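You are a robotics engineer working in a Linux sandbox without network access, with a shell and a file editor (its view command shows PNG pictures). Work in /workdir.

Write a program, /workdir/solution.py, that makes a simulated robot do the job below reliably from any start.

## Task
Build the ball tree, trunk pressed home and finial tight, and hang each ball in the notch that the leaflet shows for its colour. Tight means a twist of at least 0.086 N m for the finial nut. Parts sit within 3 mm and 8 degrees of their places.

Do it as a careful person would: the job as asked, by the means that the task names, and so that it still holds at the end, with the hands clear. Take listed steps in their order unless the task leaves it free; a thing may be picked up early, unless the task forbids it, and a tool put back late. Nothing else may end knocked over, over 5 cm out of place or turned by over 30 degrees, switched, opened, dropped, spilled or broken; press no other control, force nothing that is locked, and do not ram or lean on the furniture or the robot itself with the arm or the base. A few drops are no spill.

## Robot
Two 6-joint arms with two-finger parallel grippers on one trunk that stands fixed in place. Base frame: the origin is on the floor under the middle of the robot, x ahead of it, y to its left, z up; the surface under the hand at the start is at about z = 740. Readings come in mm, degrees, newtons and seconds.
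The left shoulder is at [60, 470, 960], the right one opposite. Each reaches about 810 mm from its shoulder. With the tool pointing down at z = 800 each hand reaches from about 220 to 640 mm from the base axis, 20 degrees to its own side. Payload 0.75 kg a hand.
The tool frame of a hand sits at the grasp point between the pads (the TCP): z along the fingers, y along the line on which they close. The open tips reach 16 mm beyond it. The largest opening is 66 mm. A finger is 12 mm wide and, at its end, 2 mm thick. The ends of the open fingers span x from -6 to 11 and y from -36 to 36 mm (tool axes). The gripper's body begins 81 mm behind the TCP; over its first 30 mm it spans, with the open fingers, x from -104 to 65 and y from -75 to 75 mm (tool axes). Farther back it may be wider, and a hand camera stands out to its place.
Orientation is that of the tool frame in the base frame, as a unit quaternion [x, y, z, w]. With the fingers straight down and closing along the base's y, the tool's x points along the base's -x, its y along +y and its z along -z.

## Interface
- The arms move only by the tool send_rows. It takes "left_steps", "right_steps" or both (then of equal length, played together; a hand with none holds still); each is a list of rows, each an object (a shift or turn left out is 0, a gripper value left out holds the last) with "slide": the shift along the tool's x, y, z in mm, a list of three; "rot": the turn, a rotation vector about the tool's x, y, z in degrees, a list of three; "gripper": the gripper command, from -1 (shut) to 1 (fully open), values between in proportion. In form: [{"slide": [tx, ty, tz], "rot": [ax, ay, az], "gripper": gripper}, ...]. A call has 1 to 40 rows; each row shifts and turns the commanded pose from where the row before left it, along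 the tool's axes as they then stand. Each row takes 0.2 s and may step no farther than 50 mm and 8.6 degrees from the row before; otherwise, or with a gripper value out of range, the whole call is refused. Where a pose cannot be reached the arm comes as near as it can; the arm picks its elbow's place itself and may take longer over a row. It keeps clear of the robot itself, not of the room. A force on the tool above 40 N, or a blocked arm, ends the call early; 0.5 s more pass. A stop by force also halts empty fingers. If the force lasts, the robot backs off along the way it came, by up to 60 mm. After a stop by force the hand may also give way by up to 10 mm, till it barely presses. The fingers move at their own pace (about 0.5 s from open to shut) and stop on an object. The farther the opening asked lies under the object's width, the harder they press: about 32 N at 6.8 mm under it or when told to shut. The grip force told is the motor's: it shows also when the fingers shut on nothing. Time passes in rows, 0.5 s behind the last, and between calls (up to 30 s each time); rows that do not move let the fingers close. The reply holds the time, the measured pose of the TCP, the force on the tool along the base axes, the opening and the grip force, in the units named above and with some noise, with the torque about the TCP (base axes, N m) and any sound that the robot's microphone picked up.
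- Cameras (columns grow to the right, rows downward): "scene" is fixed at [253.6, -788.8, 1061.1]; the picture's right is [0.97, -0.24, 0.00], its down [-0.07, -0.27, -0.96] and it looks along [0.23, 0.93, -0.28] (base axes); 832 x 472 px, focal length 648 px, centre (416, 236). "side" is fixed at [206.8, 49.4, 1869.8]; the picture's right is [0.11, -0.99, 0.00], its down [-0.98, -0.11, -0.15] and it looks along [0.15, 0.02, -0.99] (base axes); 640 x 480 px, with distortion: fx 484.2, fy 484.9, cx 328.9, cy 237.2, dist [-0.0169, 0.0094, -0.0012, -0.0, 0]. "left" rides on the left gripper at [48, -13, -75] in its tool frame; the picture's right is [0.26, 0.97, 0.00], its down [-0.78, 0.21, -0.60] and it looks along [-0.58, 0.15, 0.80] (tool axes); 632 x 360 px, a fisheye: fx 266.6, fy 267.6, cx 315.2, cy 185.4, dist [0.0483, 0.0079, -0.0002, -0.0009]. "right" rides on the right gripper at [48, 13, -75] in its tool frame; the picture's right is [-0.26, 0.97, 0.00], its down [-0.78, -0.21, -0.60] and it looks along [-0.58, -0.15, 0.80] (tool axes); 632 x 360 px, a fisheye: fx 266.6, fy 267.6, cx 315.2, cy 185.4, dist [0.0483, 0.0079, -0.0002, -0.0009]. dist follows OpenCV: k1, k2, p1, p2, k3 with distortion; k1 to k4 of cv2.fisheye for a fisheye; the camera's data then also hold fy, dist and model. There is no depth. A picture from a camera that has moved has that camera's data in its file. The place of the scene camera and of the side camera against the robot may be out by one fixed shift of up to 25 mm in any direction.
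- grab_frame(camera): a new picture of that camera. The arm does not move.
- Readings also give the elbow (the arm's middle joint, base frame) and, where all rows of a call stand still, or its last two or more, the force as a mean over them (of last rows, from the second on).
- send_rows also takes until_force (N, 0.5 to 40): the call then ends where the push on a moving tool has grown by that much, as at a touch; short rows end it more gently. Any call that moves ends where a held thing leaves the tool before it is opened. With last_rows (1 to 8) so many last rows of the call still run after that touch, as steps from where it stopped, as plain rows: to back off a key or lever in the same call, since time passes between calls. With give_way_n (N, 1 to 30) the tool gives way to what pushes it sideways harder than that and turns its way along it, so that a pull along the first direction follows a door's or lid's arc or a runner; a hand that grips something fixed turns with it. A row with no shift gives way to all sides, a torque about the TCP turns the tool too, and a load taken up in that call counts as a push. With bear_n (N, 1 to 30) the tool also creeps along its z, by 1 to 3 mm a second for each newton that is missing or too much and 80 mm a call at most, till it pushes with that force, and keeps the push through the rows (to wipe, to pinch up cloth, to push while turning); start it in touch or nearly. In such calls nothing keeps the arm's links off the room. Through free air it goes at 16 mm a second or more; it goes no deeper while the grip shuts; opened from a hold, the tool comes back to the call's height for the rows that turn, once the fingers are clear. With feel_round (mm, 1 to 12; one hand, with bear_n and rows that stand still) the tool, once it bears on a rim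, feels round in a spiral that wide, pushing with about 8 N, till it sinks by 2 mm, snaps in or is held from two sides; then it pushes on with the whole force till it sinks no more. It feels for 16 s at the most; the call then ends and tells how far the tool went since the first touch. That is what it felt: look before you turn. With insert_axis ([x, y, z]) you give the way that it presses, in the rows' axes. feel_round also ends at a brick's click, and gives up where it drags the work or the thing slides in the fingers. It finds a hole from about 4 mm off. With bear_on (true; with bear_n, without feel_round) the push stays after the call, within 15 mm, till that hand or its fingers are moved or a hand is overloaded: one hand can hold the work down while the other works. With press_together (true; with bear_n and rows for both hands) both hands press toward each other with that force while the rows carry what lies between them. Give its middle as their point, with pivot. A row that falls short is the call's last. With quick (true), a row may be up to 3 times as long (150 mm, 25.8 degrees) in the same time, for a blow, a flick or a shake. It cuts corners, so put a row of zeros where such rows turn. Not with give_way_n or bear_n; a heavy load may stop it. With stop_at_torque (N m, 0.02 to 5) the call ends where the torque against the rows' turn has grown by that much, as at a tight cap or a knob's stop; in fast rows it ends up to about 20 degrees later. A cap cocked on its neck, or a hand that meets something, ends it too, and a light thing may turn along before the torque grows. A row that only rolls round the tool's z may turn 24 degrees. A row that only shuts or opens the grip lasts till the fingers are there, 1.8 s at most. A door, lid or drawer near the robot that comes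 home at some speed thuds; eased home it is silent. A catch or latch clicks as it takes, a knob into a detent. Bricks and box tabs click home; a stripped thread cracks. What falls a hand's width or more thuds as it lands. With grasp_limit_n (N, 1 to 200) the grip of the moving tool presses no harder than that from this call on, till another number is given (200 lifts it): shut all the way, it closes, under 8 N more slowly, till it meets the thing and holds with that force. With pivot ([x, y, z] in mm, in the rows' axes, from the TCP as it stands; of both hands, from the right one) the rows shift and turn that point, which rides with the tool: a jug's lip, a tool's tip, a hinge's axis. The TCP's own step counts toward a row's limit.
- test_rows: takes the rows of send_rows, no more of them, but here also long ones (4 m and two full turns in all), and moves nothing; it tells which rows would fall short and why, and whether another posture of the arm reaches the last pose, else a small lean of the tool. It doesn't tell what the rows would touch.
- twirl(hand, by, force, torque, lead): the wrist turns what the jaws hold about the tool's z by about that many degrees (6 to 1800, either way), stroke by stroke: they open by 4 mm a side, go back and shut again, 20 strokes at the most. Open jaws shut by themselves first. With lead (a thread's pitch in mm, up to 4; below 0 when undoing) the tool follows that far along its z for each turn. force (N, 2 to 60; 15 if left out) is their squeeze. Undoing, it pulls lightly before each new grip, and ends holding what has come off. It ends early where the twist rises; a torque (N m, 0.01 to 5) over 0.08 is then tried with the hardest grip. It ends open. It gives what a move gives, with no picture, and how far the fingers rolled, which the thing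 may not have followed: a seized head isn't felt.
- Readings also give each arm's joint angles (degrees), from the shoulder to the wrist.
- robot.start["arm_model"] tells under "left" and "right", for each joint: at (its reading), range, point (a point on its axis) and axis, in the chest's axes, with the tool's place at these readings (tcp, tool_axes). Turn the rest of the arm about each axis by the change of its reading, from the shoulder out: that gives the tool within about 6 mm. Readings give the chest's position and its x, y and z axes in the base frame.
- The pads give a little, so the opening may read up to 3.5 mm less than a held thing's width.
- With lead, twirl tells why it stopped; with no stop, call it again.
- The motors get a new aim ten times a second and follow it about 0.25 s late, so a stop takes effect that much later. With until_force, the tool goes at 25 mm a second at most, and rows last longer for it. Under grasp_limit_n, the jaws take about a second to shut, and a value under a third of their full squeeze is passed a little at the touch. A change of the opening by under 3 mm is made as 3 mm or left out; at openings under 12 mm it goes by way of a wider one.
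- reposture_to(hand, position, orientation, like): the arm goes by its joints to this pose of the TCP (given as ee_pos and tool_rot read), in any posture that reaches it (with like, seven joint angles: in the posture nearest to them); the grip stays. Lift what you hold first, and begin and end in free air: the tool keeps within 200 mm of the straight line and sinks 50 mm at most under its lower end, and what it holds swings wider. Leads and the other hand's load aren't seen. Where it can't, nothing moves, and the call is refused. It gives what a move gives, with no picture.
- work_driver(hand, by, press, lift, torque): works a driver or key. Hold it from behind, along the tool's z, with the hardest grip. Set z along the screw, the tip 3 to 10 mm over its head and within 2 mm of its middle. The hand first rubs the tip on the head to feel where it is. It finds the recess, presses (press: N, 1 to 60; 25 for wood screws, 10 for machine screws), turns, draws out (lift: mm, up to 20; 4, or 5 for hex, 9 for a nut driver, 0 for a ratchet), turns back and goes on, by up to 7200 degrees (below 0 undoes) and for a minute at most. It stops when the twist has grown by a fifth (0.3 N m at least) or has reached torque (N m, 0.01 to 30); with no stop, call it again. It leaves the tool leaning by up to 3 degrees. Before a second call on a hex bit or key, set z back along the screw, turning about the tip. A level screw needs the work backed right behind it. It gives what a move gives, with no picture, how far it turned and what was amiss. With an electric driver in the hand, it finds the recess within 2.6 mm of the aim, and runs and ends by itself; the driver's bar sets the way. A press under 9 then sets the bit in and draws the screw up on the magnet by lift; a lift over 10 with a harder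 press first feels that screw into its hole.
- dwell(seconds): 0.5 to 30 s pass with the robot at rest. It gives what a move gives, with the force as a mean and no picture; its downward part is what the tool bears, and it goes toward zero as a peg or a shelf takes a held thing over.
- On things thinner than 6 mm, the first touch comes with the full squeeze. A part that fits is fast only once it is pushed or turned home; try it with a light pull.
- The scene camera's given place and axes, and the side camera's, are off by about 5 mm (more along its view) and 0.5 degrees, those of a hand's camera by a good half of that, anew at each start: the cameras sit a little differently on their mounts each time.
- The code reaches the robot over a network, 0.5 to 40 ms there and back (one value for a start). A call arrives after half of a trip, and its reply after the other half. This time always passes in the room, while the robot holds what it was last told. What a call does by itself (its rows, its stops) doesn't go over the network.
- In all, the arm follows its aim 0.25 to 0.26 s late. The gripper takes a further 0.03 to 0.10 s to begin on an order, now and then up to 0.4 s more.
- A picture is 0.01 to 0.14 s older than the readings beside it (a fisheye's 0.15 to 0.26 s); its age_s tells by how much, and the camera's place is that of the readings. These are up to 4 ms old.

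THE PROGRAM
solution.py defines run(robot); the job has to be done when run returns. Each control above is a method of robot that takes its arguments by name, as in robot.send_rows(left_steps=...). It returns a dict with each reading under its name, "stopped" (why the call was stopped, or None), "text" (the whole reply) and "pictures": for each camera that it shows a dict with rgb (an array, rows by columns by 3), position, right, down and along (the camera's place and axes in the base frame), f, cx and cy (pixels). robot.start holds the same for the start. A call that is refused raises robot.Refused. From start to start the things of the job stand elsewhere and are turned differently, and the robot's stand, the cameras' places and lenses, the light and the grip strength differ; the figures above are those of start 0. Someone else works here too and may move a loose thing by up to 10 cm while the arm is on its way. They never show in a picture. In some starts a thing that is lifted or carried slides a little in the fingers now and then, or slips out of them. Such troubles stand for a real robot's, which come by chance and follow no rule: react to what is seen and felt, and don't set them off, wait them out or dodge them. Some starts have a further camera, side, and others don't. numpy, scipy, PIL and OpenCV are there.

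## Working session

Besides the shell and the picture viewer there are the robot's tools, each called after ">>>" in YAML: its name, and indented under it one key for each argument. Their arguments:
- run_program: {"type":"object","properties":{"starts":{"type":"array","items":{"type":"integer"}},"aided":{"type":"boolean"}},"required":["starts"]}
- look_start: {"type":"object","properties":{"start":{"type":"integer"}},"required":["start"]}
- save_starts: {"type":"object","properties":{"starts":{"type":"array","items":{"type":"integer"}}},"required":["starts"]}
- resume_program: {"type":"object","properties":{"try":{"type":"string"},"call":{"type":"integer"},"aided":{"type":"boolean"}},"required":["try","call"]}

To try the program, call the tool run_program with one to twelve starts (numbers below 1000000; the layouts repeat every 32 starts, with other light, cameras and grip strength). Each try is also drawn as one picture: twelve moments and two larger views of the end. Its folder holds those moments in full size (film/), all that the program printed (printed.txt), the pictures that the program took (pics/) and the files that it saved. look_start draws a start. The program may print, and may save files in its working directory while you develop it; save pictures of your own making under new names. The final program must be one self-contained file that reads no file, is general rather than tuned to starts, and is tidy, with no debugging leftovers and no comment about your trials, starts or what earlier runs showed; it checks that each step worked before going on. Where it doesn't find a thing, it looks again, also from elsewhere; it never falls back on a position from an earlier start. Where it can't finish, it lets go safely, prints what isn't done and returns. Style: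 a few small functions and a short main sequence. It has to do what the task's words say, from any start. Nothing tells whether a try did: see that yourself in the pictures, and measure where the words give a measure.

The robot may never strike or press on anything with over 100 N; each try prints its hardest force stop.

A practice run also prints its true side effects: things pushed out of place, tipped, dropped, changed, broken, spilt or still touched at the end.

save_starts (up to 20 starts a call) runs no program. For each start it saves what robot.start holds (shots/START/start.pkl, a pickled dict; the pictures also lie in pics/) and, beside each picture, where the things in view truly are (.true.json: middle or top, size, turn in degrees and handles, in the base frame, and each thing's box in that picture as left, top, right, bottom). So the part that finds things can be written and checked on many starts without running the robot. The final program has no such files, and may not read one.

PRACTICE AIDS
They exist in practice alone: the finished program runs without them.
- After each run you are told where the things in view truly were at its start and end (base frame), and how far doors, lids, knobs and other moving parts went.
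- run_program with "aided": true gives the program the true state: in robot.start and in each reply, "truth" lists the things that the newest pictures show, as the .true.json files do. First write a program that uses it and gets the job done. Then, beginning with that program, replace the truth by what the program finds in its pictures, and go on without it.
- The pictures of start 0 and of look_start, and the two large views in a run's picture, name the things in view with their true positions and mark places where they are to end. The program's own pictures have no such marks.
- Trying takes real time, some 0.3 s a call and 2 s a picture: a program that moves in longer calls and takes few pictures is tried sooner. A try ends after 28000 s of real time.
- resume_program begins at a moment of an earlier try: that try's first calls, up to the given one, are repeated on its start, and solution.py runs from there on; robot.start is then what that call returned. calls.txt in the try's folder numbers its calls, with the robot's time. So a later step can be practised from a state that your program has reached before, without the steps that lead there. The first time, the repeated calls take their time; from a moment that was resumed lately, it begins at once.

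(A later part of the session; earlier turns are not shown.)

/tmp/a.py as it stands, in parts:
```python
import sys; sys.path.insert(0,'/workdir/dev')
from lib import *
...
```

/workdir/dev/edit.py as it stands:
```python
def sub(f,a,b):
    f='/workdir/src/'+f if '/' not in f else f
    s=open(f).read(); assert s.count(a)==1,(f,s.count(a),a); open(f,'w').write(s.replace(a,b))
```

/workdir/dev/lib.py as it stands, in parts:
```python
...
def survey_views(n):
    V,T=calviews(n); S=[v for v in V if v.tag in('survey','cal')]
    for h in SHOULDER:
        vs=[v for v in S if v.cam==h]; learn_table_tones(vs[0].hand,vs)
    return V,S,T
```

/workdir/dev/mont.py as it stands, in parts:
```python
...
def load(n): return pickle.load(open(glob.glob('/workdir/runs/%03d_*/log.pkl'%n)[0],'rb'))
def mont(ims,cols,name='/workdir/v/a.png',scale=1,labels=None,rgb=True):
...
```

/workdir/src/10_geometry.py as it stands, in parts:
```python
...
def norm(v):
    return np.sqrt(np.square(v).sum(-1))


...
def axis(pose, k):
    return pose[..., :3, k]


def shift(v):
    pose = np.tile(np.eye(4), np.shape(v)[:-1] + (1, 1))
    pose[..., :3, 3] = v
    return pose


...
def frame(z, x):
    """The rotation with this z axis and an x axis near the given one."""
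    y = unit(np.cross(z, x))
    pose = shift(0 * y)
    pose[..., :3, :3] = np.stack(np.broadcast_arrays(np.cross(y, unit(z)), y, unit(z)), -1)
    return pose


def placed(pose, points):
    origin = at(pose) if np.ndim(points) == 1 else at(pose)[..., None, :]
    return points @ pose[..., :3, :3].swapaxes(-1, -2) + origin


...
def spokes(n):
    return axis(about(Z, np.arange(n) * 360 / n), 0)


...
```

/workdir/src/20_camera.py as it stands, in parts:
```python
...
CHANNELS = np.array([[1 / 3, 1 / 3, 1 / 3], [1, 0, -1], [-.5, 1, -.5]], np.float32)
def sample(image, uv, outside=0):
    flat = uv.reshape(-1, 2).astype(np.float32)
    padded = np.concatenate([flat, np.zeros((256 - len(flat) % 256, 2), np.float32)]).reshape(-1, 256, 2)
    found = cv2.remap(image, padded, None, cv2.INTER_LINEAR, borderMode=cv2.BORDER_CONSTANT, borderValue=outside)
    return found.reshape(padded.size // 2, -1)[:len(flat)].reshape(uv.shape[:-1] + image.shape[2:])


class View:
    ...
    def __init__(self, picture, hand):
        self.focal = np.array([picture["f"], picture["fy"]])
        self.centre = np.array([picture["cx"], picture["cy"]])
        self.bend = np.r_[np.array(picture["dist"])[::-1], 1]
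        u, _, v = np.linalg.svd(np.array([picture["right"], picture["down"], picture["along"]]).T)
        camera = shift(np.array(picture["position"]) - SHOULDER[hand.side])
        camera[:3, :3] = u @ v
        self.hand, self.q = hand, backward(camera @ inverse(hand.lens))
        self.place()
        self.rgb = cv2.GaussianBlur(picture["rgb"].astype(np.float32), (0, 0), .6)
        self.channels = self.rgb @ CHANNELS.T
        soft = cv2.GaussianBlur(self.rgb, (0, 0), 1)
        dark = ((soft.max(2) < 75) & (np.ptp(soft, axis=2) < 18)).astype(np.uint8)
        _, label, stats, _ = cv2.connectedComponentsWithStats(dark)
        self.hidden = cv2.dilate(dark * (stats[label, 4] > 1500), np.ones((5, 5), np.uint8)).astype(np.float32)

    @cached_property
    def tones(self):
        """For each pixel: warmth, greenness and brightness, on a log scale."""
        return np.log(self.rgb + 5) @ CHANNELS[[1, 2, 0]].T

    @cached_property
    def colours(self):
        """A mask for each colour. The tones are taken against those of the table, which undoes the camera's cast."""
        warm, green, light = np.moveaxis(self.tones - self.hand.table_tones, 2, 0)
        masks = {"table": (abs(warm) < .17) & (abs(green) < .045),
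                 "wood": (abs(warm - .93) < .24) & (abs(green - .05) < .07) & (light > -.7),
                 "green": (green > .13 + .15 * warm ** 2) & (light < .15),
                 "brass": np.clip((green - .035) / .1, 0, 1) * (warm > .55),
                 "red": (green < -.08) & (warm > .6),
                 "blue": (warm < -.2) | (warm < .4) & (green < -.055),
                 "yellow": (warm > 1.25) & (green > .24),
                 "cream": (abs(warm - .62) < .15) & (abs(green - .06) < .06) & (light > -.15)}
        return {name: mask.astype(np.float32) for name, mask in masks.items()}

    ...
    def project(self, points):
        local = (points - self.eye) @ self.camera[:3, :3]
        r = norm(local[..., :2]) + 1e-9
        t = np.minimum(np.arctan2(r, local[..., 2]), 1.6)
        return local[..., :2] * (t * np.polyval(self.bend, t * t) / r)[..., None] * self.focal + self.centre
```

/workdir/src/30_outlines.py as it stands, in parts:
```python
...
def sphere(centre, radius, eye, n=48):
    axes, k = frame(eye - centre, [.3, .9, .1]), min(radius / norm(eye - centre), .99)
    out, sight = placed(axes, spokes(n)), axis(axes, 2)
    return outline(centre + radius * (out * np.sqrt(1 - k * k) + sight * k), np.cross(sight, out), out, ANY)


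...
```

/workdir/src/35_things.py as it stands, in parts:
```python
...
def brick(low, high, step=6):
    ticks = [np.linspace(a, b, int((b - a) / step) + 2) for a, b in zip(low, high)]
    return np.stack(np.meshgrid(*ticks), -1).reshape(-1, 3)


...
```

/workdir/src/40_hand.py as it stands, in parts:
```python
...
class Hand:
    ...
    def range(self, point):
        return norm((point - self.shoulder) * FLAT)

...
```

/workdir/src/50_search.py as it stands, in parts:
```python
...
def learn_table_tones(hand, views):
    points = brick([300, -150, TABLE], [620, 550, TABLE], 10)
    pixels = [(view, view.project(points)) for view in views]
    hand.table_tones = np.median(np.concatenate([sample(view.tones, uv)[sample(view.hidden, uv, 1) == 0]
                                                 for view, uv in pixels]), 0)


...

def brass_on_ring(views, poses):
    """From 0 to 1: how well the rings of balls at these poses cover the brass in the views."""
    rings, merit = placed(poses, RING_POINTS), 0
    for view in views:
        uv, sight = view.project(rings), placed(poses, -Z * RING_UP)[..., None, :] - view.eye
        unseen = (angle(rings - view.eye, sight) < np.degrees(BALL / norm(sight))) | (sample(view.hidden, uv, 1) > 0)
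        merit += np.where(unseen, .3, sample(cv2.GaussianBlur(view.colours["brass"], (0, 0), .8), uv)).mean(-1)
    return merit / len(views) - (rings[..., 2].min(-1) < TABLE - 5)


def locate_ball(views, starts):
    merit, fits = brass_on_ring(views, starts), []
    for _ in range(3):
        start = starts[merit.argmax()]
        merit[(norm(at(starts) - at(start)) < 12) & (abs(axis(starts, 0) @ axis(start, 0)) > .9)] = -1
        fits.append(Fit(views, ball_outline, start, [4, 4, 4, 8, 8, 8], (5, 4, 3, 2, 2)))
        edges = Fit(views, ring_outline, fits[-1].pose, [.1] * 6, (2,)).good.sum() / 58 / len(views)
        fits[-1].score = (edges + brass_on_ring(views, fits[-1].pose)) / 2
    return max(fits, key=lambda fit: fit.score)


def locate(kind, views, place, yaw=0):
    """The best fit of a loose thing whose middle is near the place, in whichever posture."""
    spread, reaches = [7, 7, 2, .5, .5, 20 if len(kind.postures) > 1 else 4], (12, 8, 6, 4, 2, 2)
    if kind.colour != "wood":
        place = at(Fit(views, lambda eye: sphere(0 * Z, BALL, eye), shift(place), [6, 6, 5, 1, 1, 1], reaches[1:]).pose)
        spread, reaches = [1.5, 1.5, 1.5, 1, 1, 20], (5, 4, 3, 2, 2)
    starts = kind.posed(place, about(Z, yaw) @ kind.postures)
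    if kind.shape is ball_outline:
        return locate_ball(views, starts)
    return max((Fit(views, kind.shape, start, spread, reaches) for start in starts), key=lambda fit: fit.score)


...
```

View /workdir/v/a.png

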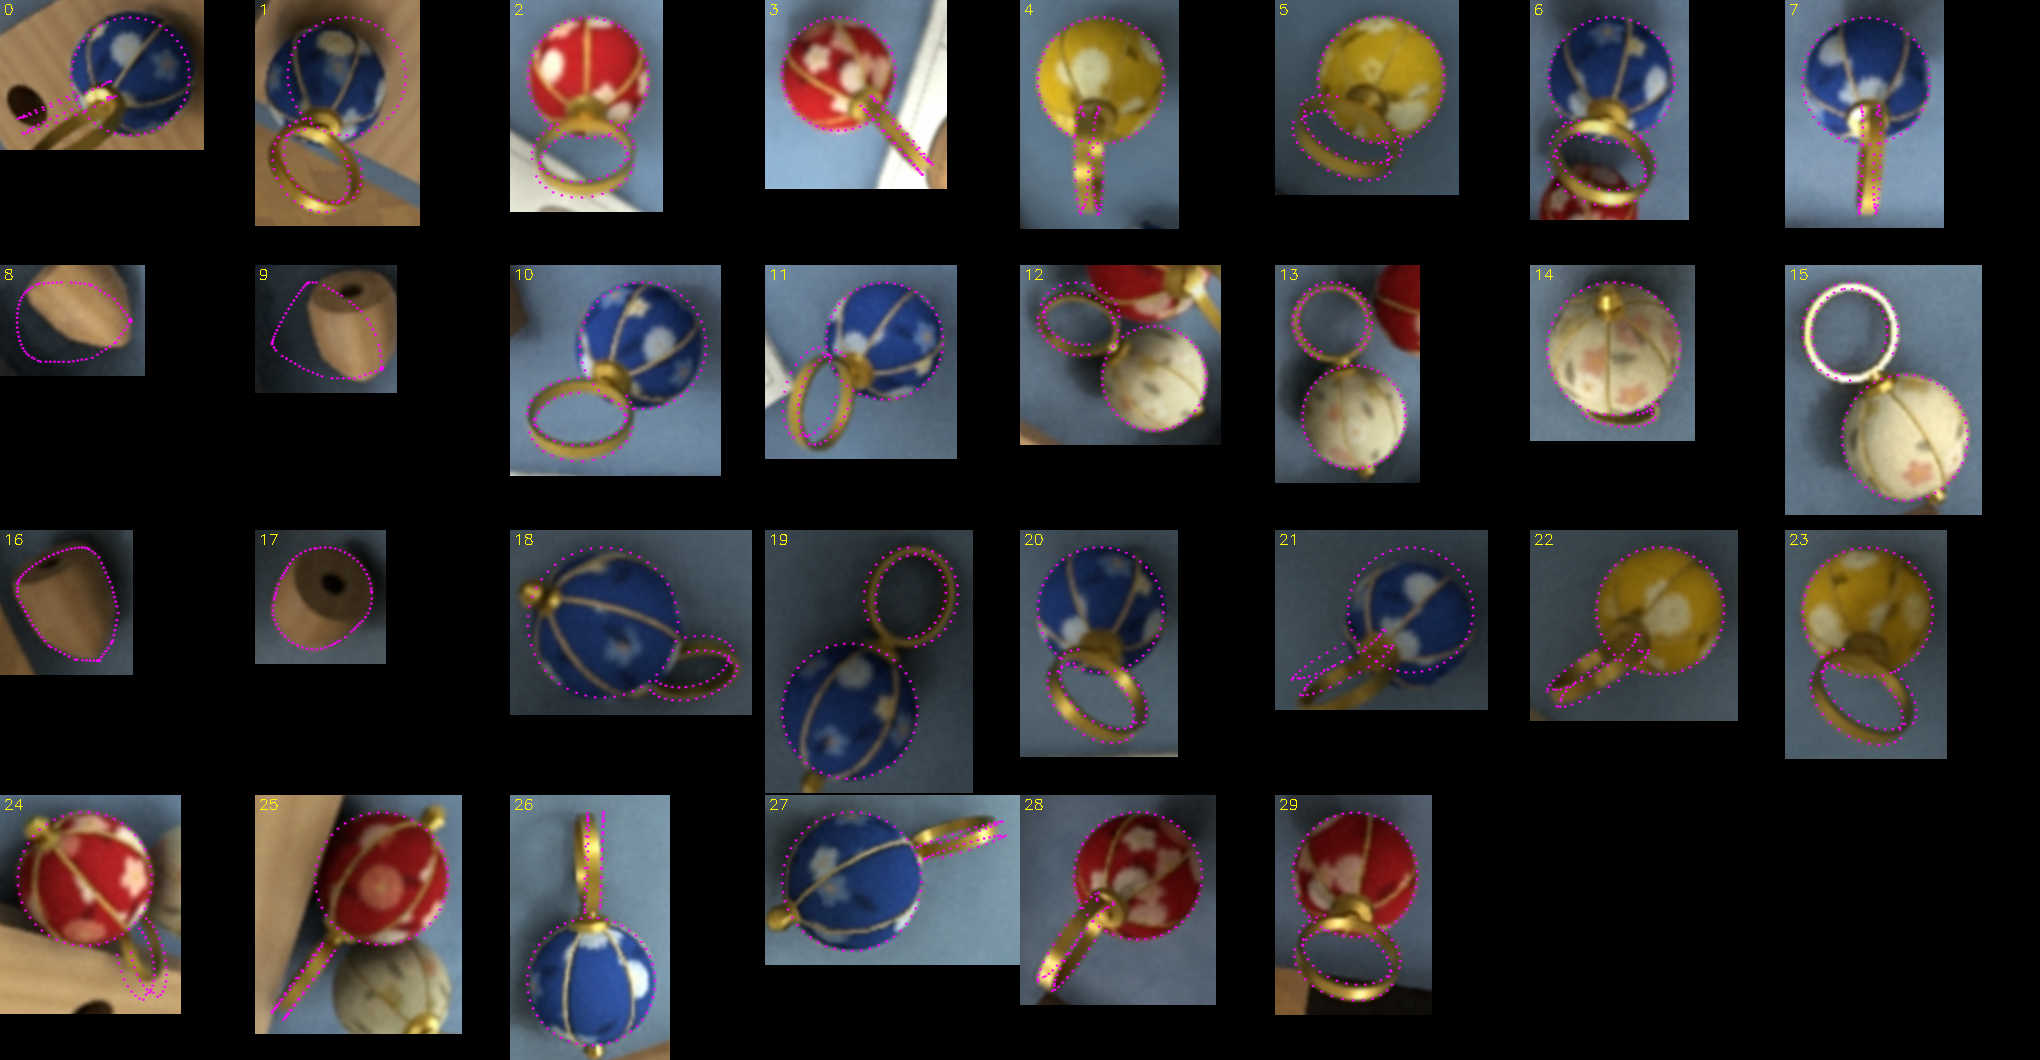

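```bash
cd /workdir; cat > /tmp/e.py <<'E'
import sys; sys.path.insert(0,'/workdir/dev')
from edit import sub
sub('20_camera.py','''        soft = cv2.GaussianBlur(self.rgb, (0, 0), 1)
        dark = ((soft.max(2) < 75) & (np.ptp(soft, axis=2) < 18)).astype(np.uint8)
        _, label, stats, _ = cv2.connectedComponentsWithStats(dark)
        self.hidden = cv2.dilate(dark * (stats[label, 4] > 1500), np.ones((5, 5), np.uint8)).astype(np.float32)

    @cached_property
    def tones(self):
        """For each pixel: warmth, greenness and brightness, on a log scale."""
        return np.log(self.rgb + 5) @ CHANNELS[[1, 2, 0]].T
''','''        self.tones = np.log(self.rgb + 5) @ CHANNELS[[1, 2, 0]].T

    @cached_property
    def hidden(self):
        """A mask of what is large, dark and grey: the fingers and the robot's trunk."""
        warm, green, light = np.moveaxis(cv2.GaussianBlur(self.tones, (0, 0), 1) - self.hand.table_tones, 2, 0)
        dark = ((light < -.4) & (abs(warm - .33) < .22) & (abs(green) < .1) | (light < -1.7)).astype(np.uint8)
        _, label, stats, _ = cv2.connectedComponentsWithStats(cv2.morphologyEx(dark, cv2.MORPH_OPEN, np.ones((3, 3))))
        return cv2.dilate(((stats[label, 4] > 1500) & (label > 0)).astype(np.float32), np.ones((5, 5)))
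''')
sub('20_camera.py','''        """A mask for each colour. The tones are taken against those of the table, which undoes the camera's cast."""''','''        """A mask for each colour. Tones (log warmth, green and light) count from the table's, to undo any cast."""''')
sub('50_search.py','''    pixels = [(view, view.project(points)) for view in views]
    hand.table_tones = np.median(np.concatenate([sample(view.tones, uv)[sample(view.hidden, uv, 1) == 0]
                                                 for view, uv in pixels]), 0)
''','''    tones = np.concatenate([sample(view.tones, view.project(points)) for view in views])
    hand.table_tones = np.median(tones[tones[:, 2] > np.percentile(tones[:, 2], 90) - .6], 0)
''')
sub('50_search.py','''        place = at(Fit(views, lambda eye: sphere(0 * Z, BALL, eye), shift(place), [6, 6, 5, 1, 1, 1], reaches[1:]).pose)
        spread, reaches = [1.5, 1.5, 1.5, 1, 1, 20], (5, 4, 3, 2, 2)
''','''        place, spread, reaches = sphere_centre(views, place), [1.5, 1.5, 1.5, 1, 1, 20], (5, 4, 3, 2, 2)
''')
sub('50_search.py','''def brass_on_ring(''','''def sphere_centre(views, place):
    """The place near by at which a sphere has most table or wood just outside its rim and least inside."""
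    for span, step in ((13, 2), (2, .6)):
        places, merit = place + brick([-span] * 3, [span] * 3, step), 0
        for view in views:
            out = placed(frame(view.eye - place, [.3, .9, .1]), spokes(32))
            ground = cv2.GaussianBlur(view.colours["table"] + view.colours["wood"], (0, 0), step * .6)
            merit += sum(side * sample(ground, view.project(places[:, None] + out * (BALL + side * step))).mean(1)
                         for side in (-1, 1))
        place = places[(merit - .001 * norm(places - place)).argmax()]
    return place


def brass_on_ring(''')
sub('50_search.py','[4, 4, 4, 8, 8, 8], (5, 4, 3, 2, 2)','[3, 3, 3, 6, 6, 6], (4, 3, 2, 2)')
E
python3 /tmp/e.py; export OMP_NUM_THREADS=1; (python3 /tmp/a.py 0 > /tmp/o0 2>&1 & python3 /tmp/a.py 1 > /tmp/o1 2>&1; wait); cat /tmp/o0 /tmp/o1; cat > /tmp/b.py <<'E'
import sys; sys.path.insert(0,'/workdir/dev')
from lib import *
ims=pickle.load(open('/tmp/ims0.pk','rb'))+pickle.load(open('/tmp/ims1.pk','rb'))
for n,i in (((23,0),-1),((23,0),-5),((24,17),-3),((24,2),33),((24,2),36),((24,1),-2),((24,25),-4),((24,25),34)):
    V,S,T=survey_views(n); v=V[i]; im=v.rgb.copy(); im[...,0]+=v.hidden*90; ims.append(cv2.resize(im.clip(0,255).astype(np.uint8),None,fx=.4,fy=.4))
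mont(ims,8)
E
python3 /tmp/b.py
```

```text
0 miss 0.38 [4.6 4.5 0. ] [0.9 0.9 0.5] 24s
    cr64 bl74 fi100 ye71 ar92 ar87 be83 tr64 be94 re61 re63 ye74 cr67 bl65
1 miss 0.36 [-6.6  4.8  0.1] [5.  2.7 0.4] 22s
    bl52 cr67 fi100 cr82 be96 ar91 be94 ar96 tr48(t0+0 y0) ye78 re37(t0+3 y14) re48 bl61 ye83
5 miss 0.37 [-0.2 -0.3  0.1] [2.5 1.4 0.5] 24s
    ye59 bl60 re52 re61 fi98 ar93 be81(t0+0 y-5) be88(t0+0 y-5) tr53 ar93 bl77 cr67 cr65 ye76
14 miss 0.34 [3.2 0.8 0.1] [2.1 1.6 0.3] 23s
    ye58 cr65 re72 re69 ar89 ar88 fi99 tr61 be93 be88(t0+0 y-4) cr83 bl60 bl64 ye76
17 miss 0.41 [ 7.2 -0.4  0.1] [0.9 1.2 0.6] 27s
    re59 bl62 fi100 bl70 ye60 ar90 ar95 be83 tr50 be85(t0+0 y-5) ye62 re59 cr77 cr48(t0+10 y6)
25 miss 0.33 [ 9.3 -4.4  0.1] [4.9 2.4 0.3] 26s
    bl68 bl61 cr71 be92 be94 ar93 fi100 ar92 tr60 ye65 re58 ye63 re65 cr75
13 miss 0.35 [-2.2  1.3  0. ] [3.3 1.4 0.4] 25s
    ye56 ye61 cr60 ar94 ar89 fi98 tr58 be93 be85(t0+0 y4) bl67 re53 re61 bl73 cr42(t110+0 y-4)
2 miss 0.37 [-0.3  0.5  0. ] [2.6 1.  0.9] 23s
    re56 fi100 ye59 bl81 bl63 ye57 ar93 ar93 tr53 be89 be81(t0+0 y-5) re59 cr59 cr57
9 miss 0.35 [ 4.3 -0.8  0.2] [4.1 2.1 0.8] 21s
    ye66 ar96 ar93 be96 tr54 be90 fi98 ye63 cr67 re62 re49(t92-9 y0) bl66 bl62 cr60
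15 miss 0.36 [ 1.1 -1.1  0.1] [3.6 1.6 0.3] 26s
    bl58 cr83 re66 ye50(t0+1 y8) ye73 fi98 re72 ar95 ar95 tr65 be95 be93 bl67 cr72
23 miss 0.36 [4.  2.2 0. ] [2.3 1.6 0.7] 26s
    ye59 re68 ar88 ar93 be93 tr53 be92 fi90 re71 bl56 cr30(t110-26 y39) ye75 cr66 bl83
28 miss 0.39 [11.   2.3  0.1] [0.7 1.7 0.6] 28s
    re67 cr67 cr67 re63 ye59 ye62 ar95 ar95 be94 tr58 be97 fi100 bl71 bl72
```

View /workdir/v/a.png

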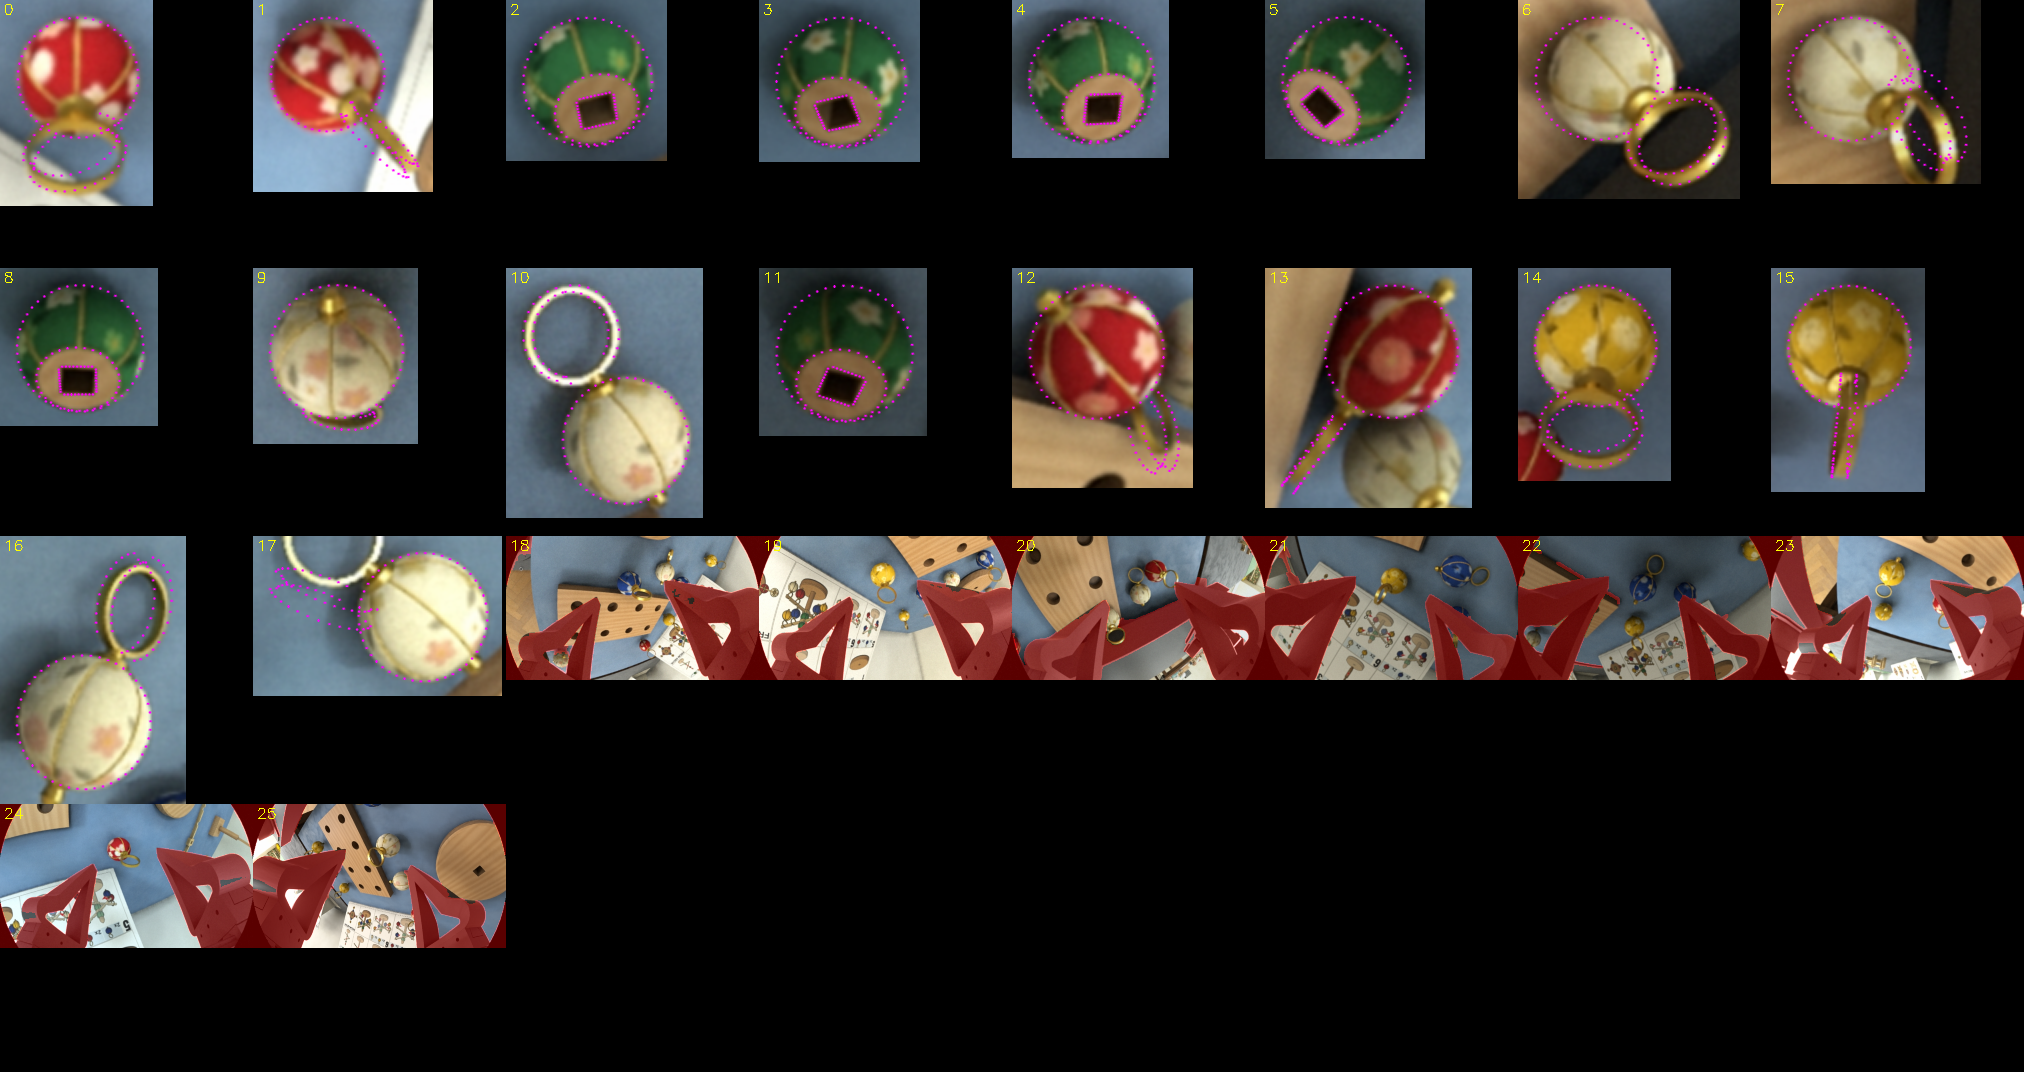

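```bash
cd /workdir; cat > /tmp/e.py <<'E'
import sys; sys.path.insert(0,'/workdir/dev')
from edit import sub
sub('50_search.py','''        place = places[(merit - .001 * norm(places - place)).argmax()]
    return place
''','''    return at(Fit(views, lambda eye: sphere(0 * Z, BALL, eye), shift(places[merit.argmax()]), [3] * 6, (5, 3, 2)).pose)
''')
sub('50_search.py','''    for span, step in ((13, 2), (2, .6)):
        places, merit = place + brick([-span] * 3, [span] * 3, step), 0
        for view in views:
            out = placed(frame(view.eye - place, [.3, .9, .1]), spokes(32))
            ground = cv2.GaussianBlur(view.colours["table"] + view.colours["wood"], (0, 0), step * .6)
            merit += sum(side * sample(ground, view.project(places[:, None] + out * (BALL + side * step))).mean(1)
                         for side in (-1, 1))
''','''    places = place + brick([-13] * 3, [13] * 3, 2)
    merit = -.002 * norm(places - place)
    for view in views:
        out = placed(frame(view.eye - place, [.3, .9, .1]), spokes(32))
        ground = cv2.GaussianBlur(view.colours["table"] + view.colours["wood"], (0, 0), 1.2)
        for side in (-1, 1):
            merit += side * sample(ground, view.project(places[:, None] + out * (BALL + 2 * side))).mean(1)
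''')
sub('50_search.py','''        merit += np.where(unseen, .3, sample(cv2.GaussianBlur(view.colours["brass"], (0, 0), .8), uv)).mean(-1)
''','''        brass, table = (cv2.GaussianBlur(view.colours[name], (0, 0), .8) for name in ("brass", "table"))
        glint = sample(table, view.project(placed(poses, .7 * RING_POINTS))) - sample(table, uv)
        merit += np.where(unseen, .3, np.maximum(sample(brass, uv), .7 * glint)).mean(-1)
''')
sub('50_search.py','for _ in range(3):\n        start','for _ in range(6):\n        start')
sub('50_search.py','< 12) & (abs(axis(starts, 0) @ axis(start, 0)) > .9)]','< 9) & (abs(axis(starts, 0) @ axis(start, 0)) > .97)]')
E
python3 /tmp/e.py; export OMP_NUM_THREADS=1; (python3 /tmp/a.py 0 > /tmp/o0 2>&1 & python3 /tmp/a.py 1 > /tmp/o1 2>&1; wait); cat /tmp/o0 /tmp/o1 | grep -v miss; cp /tmp/a.py dev/percep.py
```

```text
    cr69 bl82 fi100 ye76 ar92 ar87 be89 tr64 be95 re62 re73 ye79 cr68 bl66
    bl54 cr67 fi100 cr82 be97 ar91 be92 ar96 tr49(t0+0 y0) ye84 re64(t0+0 y4) re50 bl62 ye86
    ye60 bl64 re55 re65 fi98 ar93 be84 be95 tr53 ar93 bl78 cr68 cr66 ye78
    ye57 cr66 re74 re70 ar89 ar88 fi99 tr61 be95 be90 cr86 bl61 bl67 ye76
    re59 bl65 fi100 bl76 ye60 ar90 ar95 be90 tr50 be89 ye66 re63 cr84 cr49(t0+9 y-4)
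    bl68 bl61 cr70 be92 be95 ar93 fi100 ar92 tr60 ye65 re62 ye67 re68 cr75
    ye57 ye60 cr68 ar94 ar89 fi98 tr59 be94 be89 bl70 re57 re62 bl78 cr56
    re60 fi100 ye61 bl82 bl64 ye59 ar93 ar93 tr53 be88 be80(t0+0 y5) re60 cr60 cr59
    ye66 ar96 ar93 be98 tr54 be88 fi98 ye65 cr72 re68 re50(t92-8 y0) bl67 bl60 cr66
    bl61 cr88 re69 ye65 ye73 fi98 re75 ar95 ar95 tr64 be95 be95 bl69 cr74
    ye62 re69 ar88 ar93 be93 tr54 be91 fi98 re73 bl72 cr75 ye77 cr67 bl85
    re66 cr66 cr69 re63 ye60 ye66 ar95 ar95 be96 tr58 be93 fi100 bl73 bl73
```

```bash
cd /workdir; for r in 021 022; do echo "--- $r"; cat runs/${r}_start4/solution.py | cut -c1-260; cut -c1-170 runs/${r}_start4/out.txt | tail -28; done
```

```text
--- 021
import sys; sys.path.insert(0,'/workdir/dev')
from lib import *
def run(robot):
    robot=Logged(robot); say=robot.say
    x,r=resumed(robot,14)
    def tell(*a): say(*a,x.pose[0],x.force,'w',x.width,'g',x.reply['left_grasp_force'],brief([t for t in robot.truth if norm(np.array(t['centre'])-x.pose[0])<70],'ball'))
    x.grip(50); x.line(shifted(x.pose,Z*70)); resync(x); sh=np.array([17,11,0.])
    p=(np.array([405,101,809.])+sh,turn(Z*-169)); upover(x,p[0]); R=downward(11)
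    x.swing((p[0]+Z*90,R),opening=46); robot.note(tag='ball'); v=x.look()
    f=Fit([v],ball_outline,p,[8,8,.5,.5,.5,8],(24,14,8,4,2,2)); say('ball',show(f.pose),f.score); p=f.pose
    R=downward(heading(p[1][:,0])+180); x.line((p[0]+Z*40,R)); v=x.look()
    f=Fit([v],ball_outline,p,[3,3,1,1,1,4]); say('ball',show(f.pose),f.score); p=f.pose
    R=downward(heading(p[1][:,0])+180); g=(p[0]+Z*5,R); x.line(g,step=10); x.trim(g[0]); x.look(); tell('at'); x.grip(0,12); x.look(); tell('gripped')
    held=compose(inverse(x.pose),p); x.line(shifted(x.pose,Z*70)); v=x.look(); tell('up')
    f=Fit([v],ball_outline,compose(x.pose,held),[2,2,2,4,4,4]); say('held',show(held),show(compose(inverse(x.pose),f.pose)),f.score)
    x.swing((x.pose[0],downward(11,50))); x.look(); tell('leant')
    for force in (5,3,2,1):
        x.grip(0,force); x.read(robot.dwell(seconds=1.5)); x.look(); tell(force)
    for i in range(2):
        c=x.command; x.send([shifted(c,Z*25),c,shifted(c,Z*25),c],free=False); x.look(); tell('shaken')
[7] ball [419.8 112.3 808.5] yaw -171.0 z [ 0.6  0.2 89.4] 0.7226408416149663
[10] ball [419.5 112.6 808.7] yaw -168.9 z [ 0.   0.1 89.9] 0.6675555659275428
[17] at [418.4 112.7 813.1] [ 4.2 -4.4 -1. ] w 45.5 g 0.1 red ball [405 101 782] y-171 t0
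[20] gripped [418.5 113.1 813.1] [ 3.7 -2.8  0.1] w 29.0 g 9.9 red ball [405 101 782] y-171 t1
[23] up [418.7 113.4 880.5] [-0.4  0.  -2.4] w 29.0 g 9.7 red ball [404 101 850] y-171 t1
[23] held [-0.9 -0.8  4.5] yaw -0.2 z [  0.6   0.9 -88.9] [-0.3  0.2  3.9] yaw -0.1 z [  0.5   2.8 -87.1] 0.6369136544161065
[26] leant [418.  112.5 880.4] [ 2. -5. -3.] w 29.0 g 9.4 red ball [426 104 860] y-171 t50
[30] 5 [417.9 112.4 881.4] [ 2.1 -4.9 -2.2] w 29.4 g 7.4 red ball [426 104 861] y-171 t50
[34] 3 [417.3 112.8 881.9] [ 1.8 -1.8 -2.7] w 29.4 g 3.9 red ball [426 104 862] y-171 t50
[38] 2 [417.  112.6 882.4] [ 0.9 -3.4 -2. ] w 29.4 g 4.4 red ball [426 104 862] y-171 t50
[42] 1 [417.5 112.  882.6] [ 2.6 -4.4 -0.8] w 29.7 g 3.5 red ball [426 103 863] y-171 t51
[45] shaken [417.1 112.3 891.7] [-0.7  1.5  1.5] w 29.7 g 3.2 red ball [426 103 871] y-170 t51
[48] shaken [417.8 111.  892.9] [-0.5  0.2  1.7] w 29.7 g 3.5 red ball [427 102 873] y-169 t51
--- 022
import sys; sys.path.insert(0,'/workdir/dev')
from lib import *
def run(robot):
    robot=Logged(robot); say=robot.say; T=truths(robot.start['truth'])
    x,r=Hand(robot,'left'),Hand(robot,'right')
    calib(r,T['ball board'][0]); upover(r,np.array([400,-400,0]))
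    calib(x,T['tree base'][0]); upover(x,np.array([400,400,0]),1050)
    c=np.array([350,60,1050.]); R=downward(-40); x.swing((c,R))
    r.swing(r.facing(c+Z*90,downward(50,65),420)); robot.note(tag='grip')
    for roll in (0,45,90,135,-45,-90,-135,165):
        x.swing((c,downward(-55,0,roll))); x.read(robot.dwell(seconds=.5)); r.look(); robot.note(other=x.pose,w=x.width)
    x.grip(29)
    for lean,roll in ((0,0),(0,90),(50,0),(50,90),(65,45)):
        x.swing((c+Z*lean,downward(-110,lean,roll))); x.read(robot.dwell(seconds=.5)); r.look(); robot.note(other=x.pose,w=x.width)
    for p in ([150,470,900],[200,470,850],[230,470,800],[260,470,780],[200,300,850],[230,300,800],[260,300,780],[300,300,760]):
        x.command=x.command; a=x.command; b=(np.array(p,float),downward(0))
        say(p,robot.test_rows(left_steps=[{'slide':(a[1].T@(b[0]-a[0])).tolist(),'rot':turn_vector(a[1].T@b[1]).tolist()}])['text'][:300])
[24] cal [-0.0, -0.28, -0.02, 4.5, -1.86, 0.64, 4.7, 2.13, -3.89, -0.01, -0.08, -0.01] [-5.1 13.2 -0.9] [0.17, 0.26, 0.25, 0.22, 0.28, 0.15, 0.34, 0.29]
[52] cal [-0.0, -0.23, 0.42, 4.32, -1.99, -0.07, -0.45, 1.32, -0.48, -0.25, -0.11, -0.02] [ 8.9 14.4  0.1] [0.37, 0.31, 0.32, 0.25, 0.29, 0.27, 0.32, 0.38, 0.26]
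```

```bash
cd /workdir; for r in 020; do echo "--- $r"; cat runs/${r}_start4/solution.py | cut -c1-260|tail -n +5; cut -c1-200 runs/${r}_start4/out.txt | tail -16; done
```

```text
--- 020
    x,r=resumed(robot,14)
    def tell(*a): say(*a,x.pose[0],x.force,'w',x.width,brief(robot.truth,'nut','trunk'))
    c=np.array([482,308.3,958]); resync(x); az=x.bearing(c)
    x.swing(x.facing(c+Z*30,downward(-100,40),190),(c+Z*80,downward(az)),(c+Z*60,downward(az,0,-140))); x.look()
    for stroke in range(5):
        g=(c+Z*20,downward(az,0,-140)); x.line(g); x.trim(g[0]); x.grip(0); tell('grip',x.q[5]); T=[]
        for i in range(12):
            x.send([(x.command[0],x.command[1]@turn(Z*24))],free=False); T.append(round(x.reply['left_torque'][2],2))
            if i%3==2: x.look(); tell(T[-3:],[l for l in x.reply['text'].split('\n') if l[:4] not in ('left','righ','ches','time')])
        x.grip(45); x.send([(x.command[0],x.command[1]@turn(-Z*a)) for a in (96,192,288)],free=False)
[66] [0.08, 0.07, 0.09] [] [482.2 307.8 977.9] [-1.6  2.6  1.3] w 25.7 tree trunk [472 294 858] y130 t0; finial nut [473 294 974] y-39 t0
[71] [0.06, 0.06, 0.07] [] [482.  307.8 977.8] [-3.8  1.1  0. ] w 25.7 tree trunk [472 294 858] y130 t0; finial nut [473 294 974] y-110 t0
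[76] [0.08, 0.07, 0.08] [] [482.3 307.4 977.4] [-3.6  2.2  0.5] w 25.4 tree trunk [473 294 858] y130 t0; finial nut [473 294 974] y178 t0
[81] [0.09, 0.03, 0.1] [] [482.4 307.2 977.2] [-2.   1.5 -0.7] w 25.4 tree trunk [473 294 858] y130 t0; finial nut [473 293 974] y106 t0
[88] grip -139.87898401860366 [481.7 308.5 977.9] [ 6.  -3.3  1.8] w 25.7 tree trunk [473 294 858] y130 t0; finial nut [473 294 974] y106 t0
[93] [0.14, 0.21, 0.33] [] [481.3 309.4 977.8] [ 3.3 -0.9 -0.1] w 25.7 tree trunk [471 295 858] y127 t0; finial nut [471 295 973] y43 t0; trunk block [449 605 753] y-116 t0
[98] [0.4, 0.26, 0.1] [] [481.9 313.5 977.8] [ 1.8  0.4 -2.4] w 22.8 tree trunk [481 296 858] y114 t0; finial nut [481 296 973] y26 t0; trunk block [449 605 753] y-116 t0
[99] STOP stopped in row 3 (left hand): the held thing left the tool; the commanded pose is now the measured one
[103] [-0.02, 0.08, 0.06] [] [482.  322.4 979.5] [-2.1  4.2  0.7] w 0.0 tree trunk [482 292 860] y114 t2; finial nut [483 288 976] y26 t2; trunk block [449 605 753] y-116 t0
[108] [0.11, 0.06, 0.07] [] [484.8 323.8 979.7] [0.2 2.7 0.5] w 0.0 tree trunk [480 293 859] y114 t2; finial nut [478 290 975] y26 t2; trunk block [449 605 753] y-116 t0
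[116] grip -139.27808394731886 [482.8 310.4 978.6] [3.8 0.9 0.3] w 25.4 tree trunk [479 295 860] y113 t2; finial nut [475 294 976] y25 t2; trunk block [449 605 753] y-116 t0
[121] [0.18, 0.24, 0.15] [] [478.6 305.  975.9] [-0.7 -0.4  0.3] w 25.7 tree trunk [464 285 858] y71 t0; finial nut [464 285 973] y-18 t0
[123] STOP stopped in row 3 (left hand): the held thing left the tool; the commanded pose is now the measured one
[126] [0.08, -0.03, 0.09] [] [482.6 304.8 980.2] [ 1.6 -1.1 -0.7] w 0.0 tree trunk [453 293 860] y58 t3; finial nut [449 296 976] y-31 t3
[131] [0.13, 0.06, 0.07] [] [480.8 299.6 980.9] [ 3.6 -4.2  1.4] w 0.0 tree trunk [456 297 862] y58 t4; finial nut [454 305 977] y-31 t4
[136] [0.08, 0.1, 0.12] [] [480.  297.1 981.7] [-0.4 -2.3  1.2] w 0.0 tree trunk [457 295 860] y59 t2; finial nut [456 299 976] y-30 t2
```

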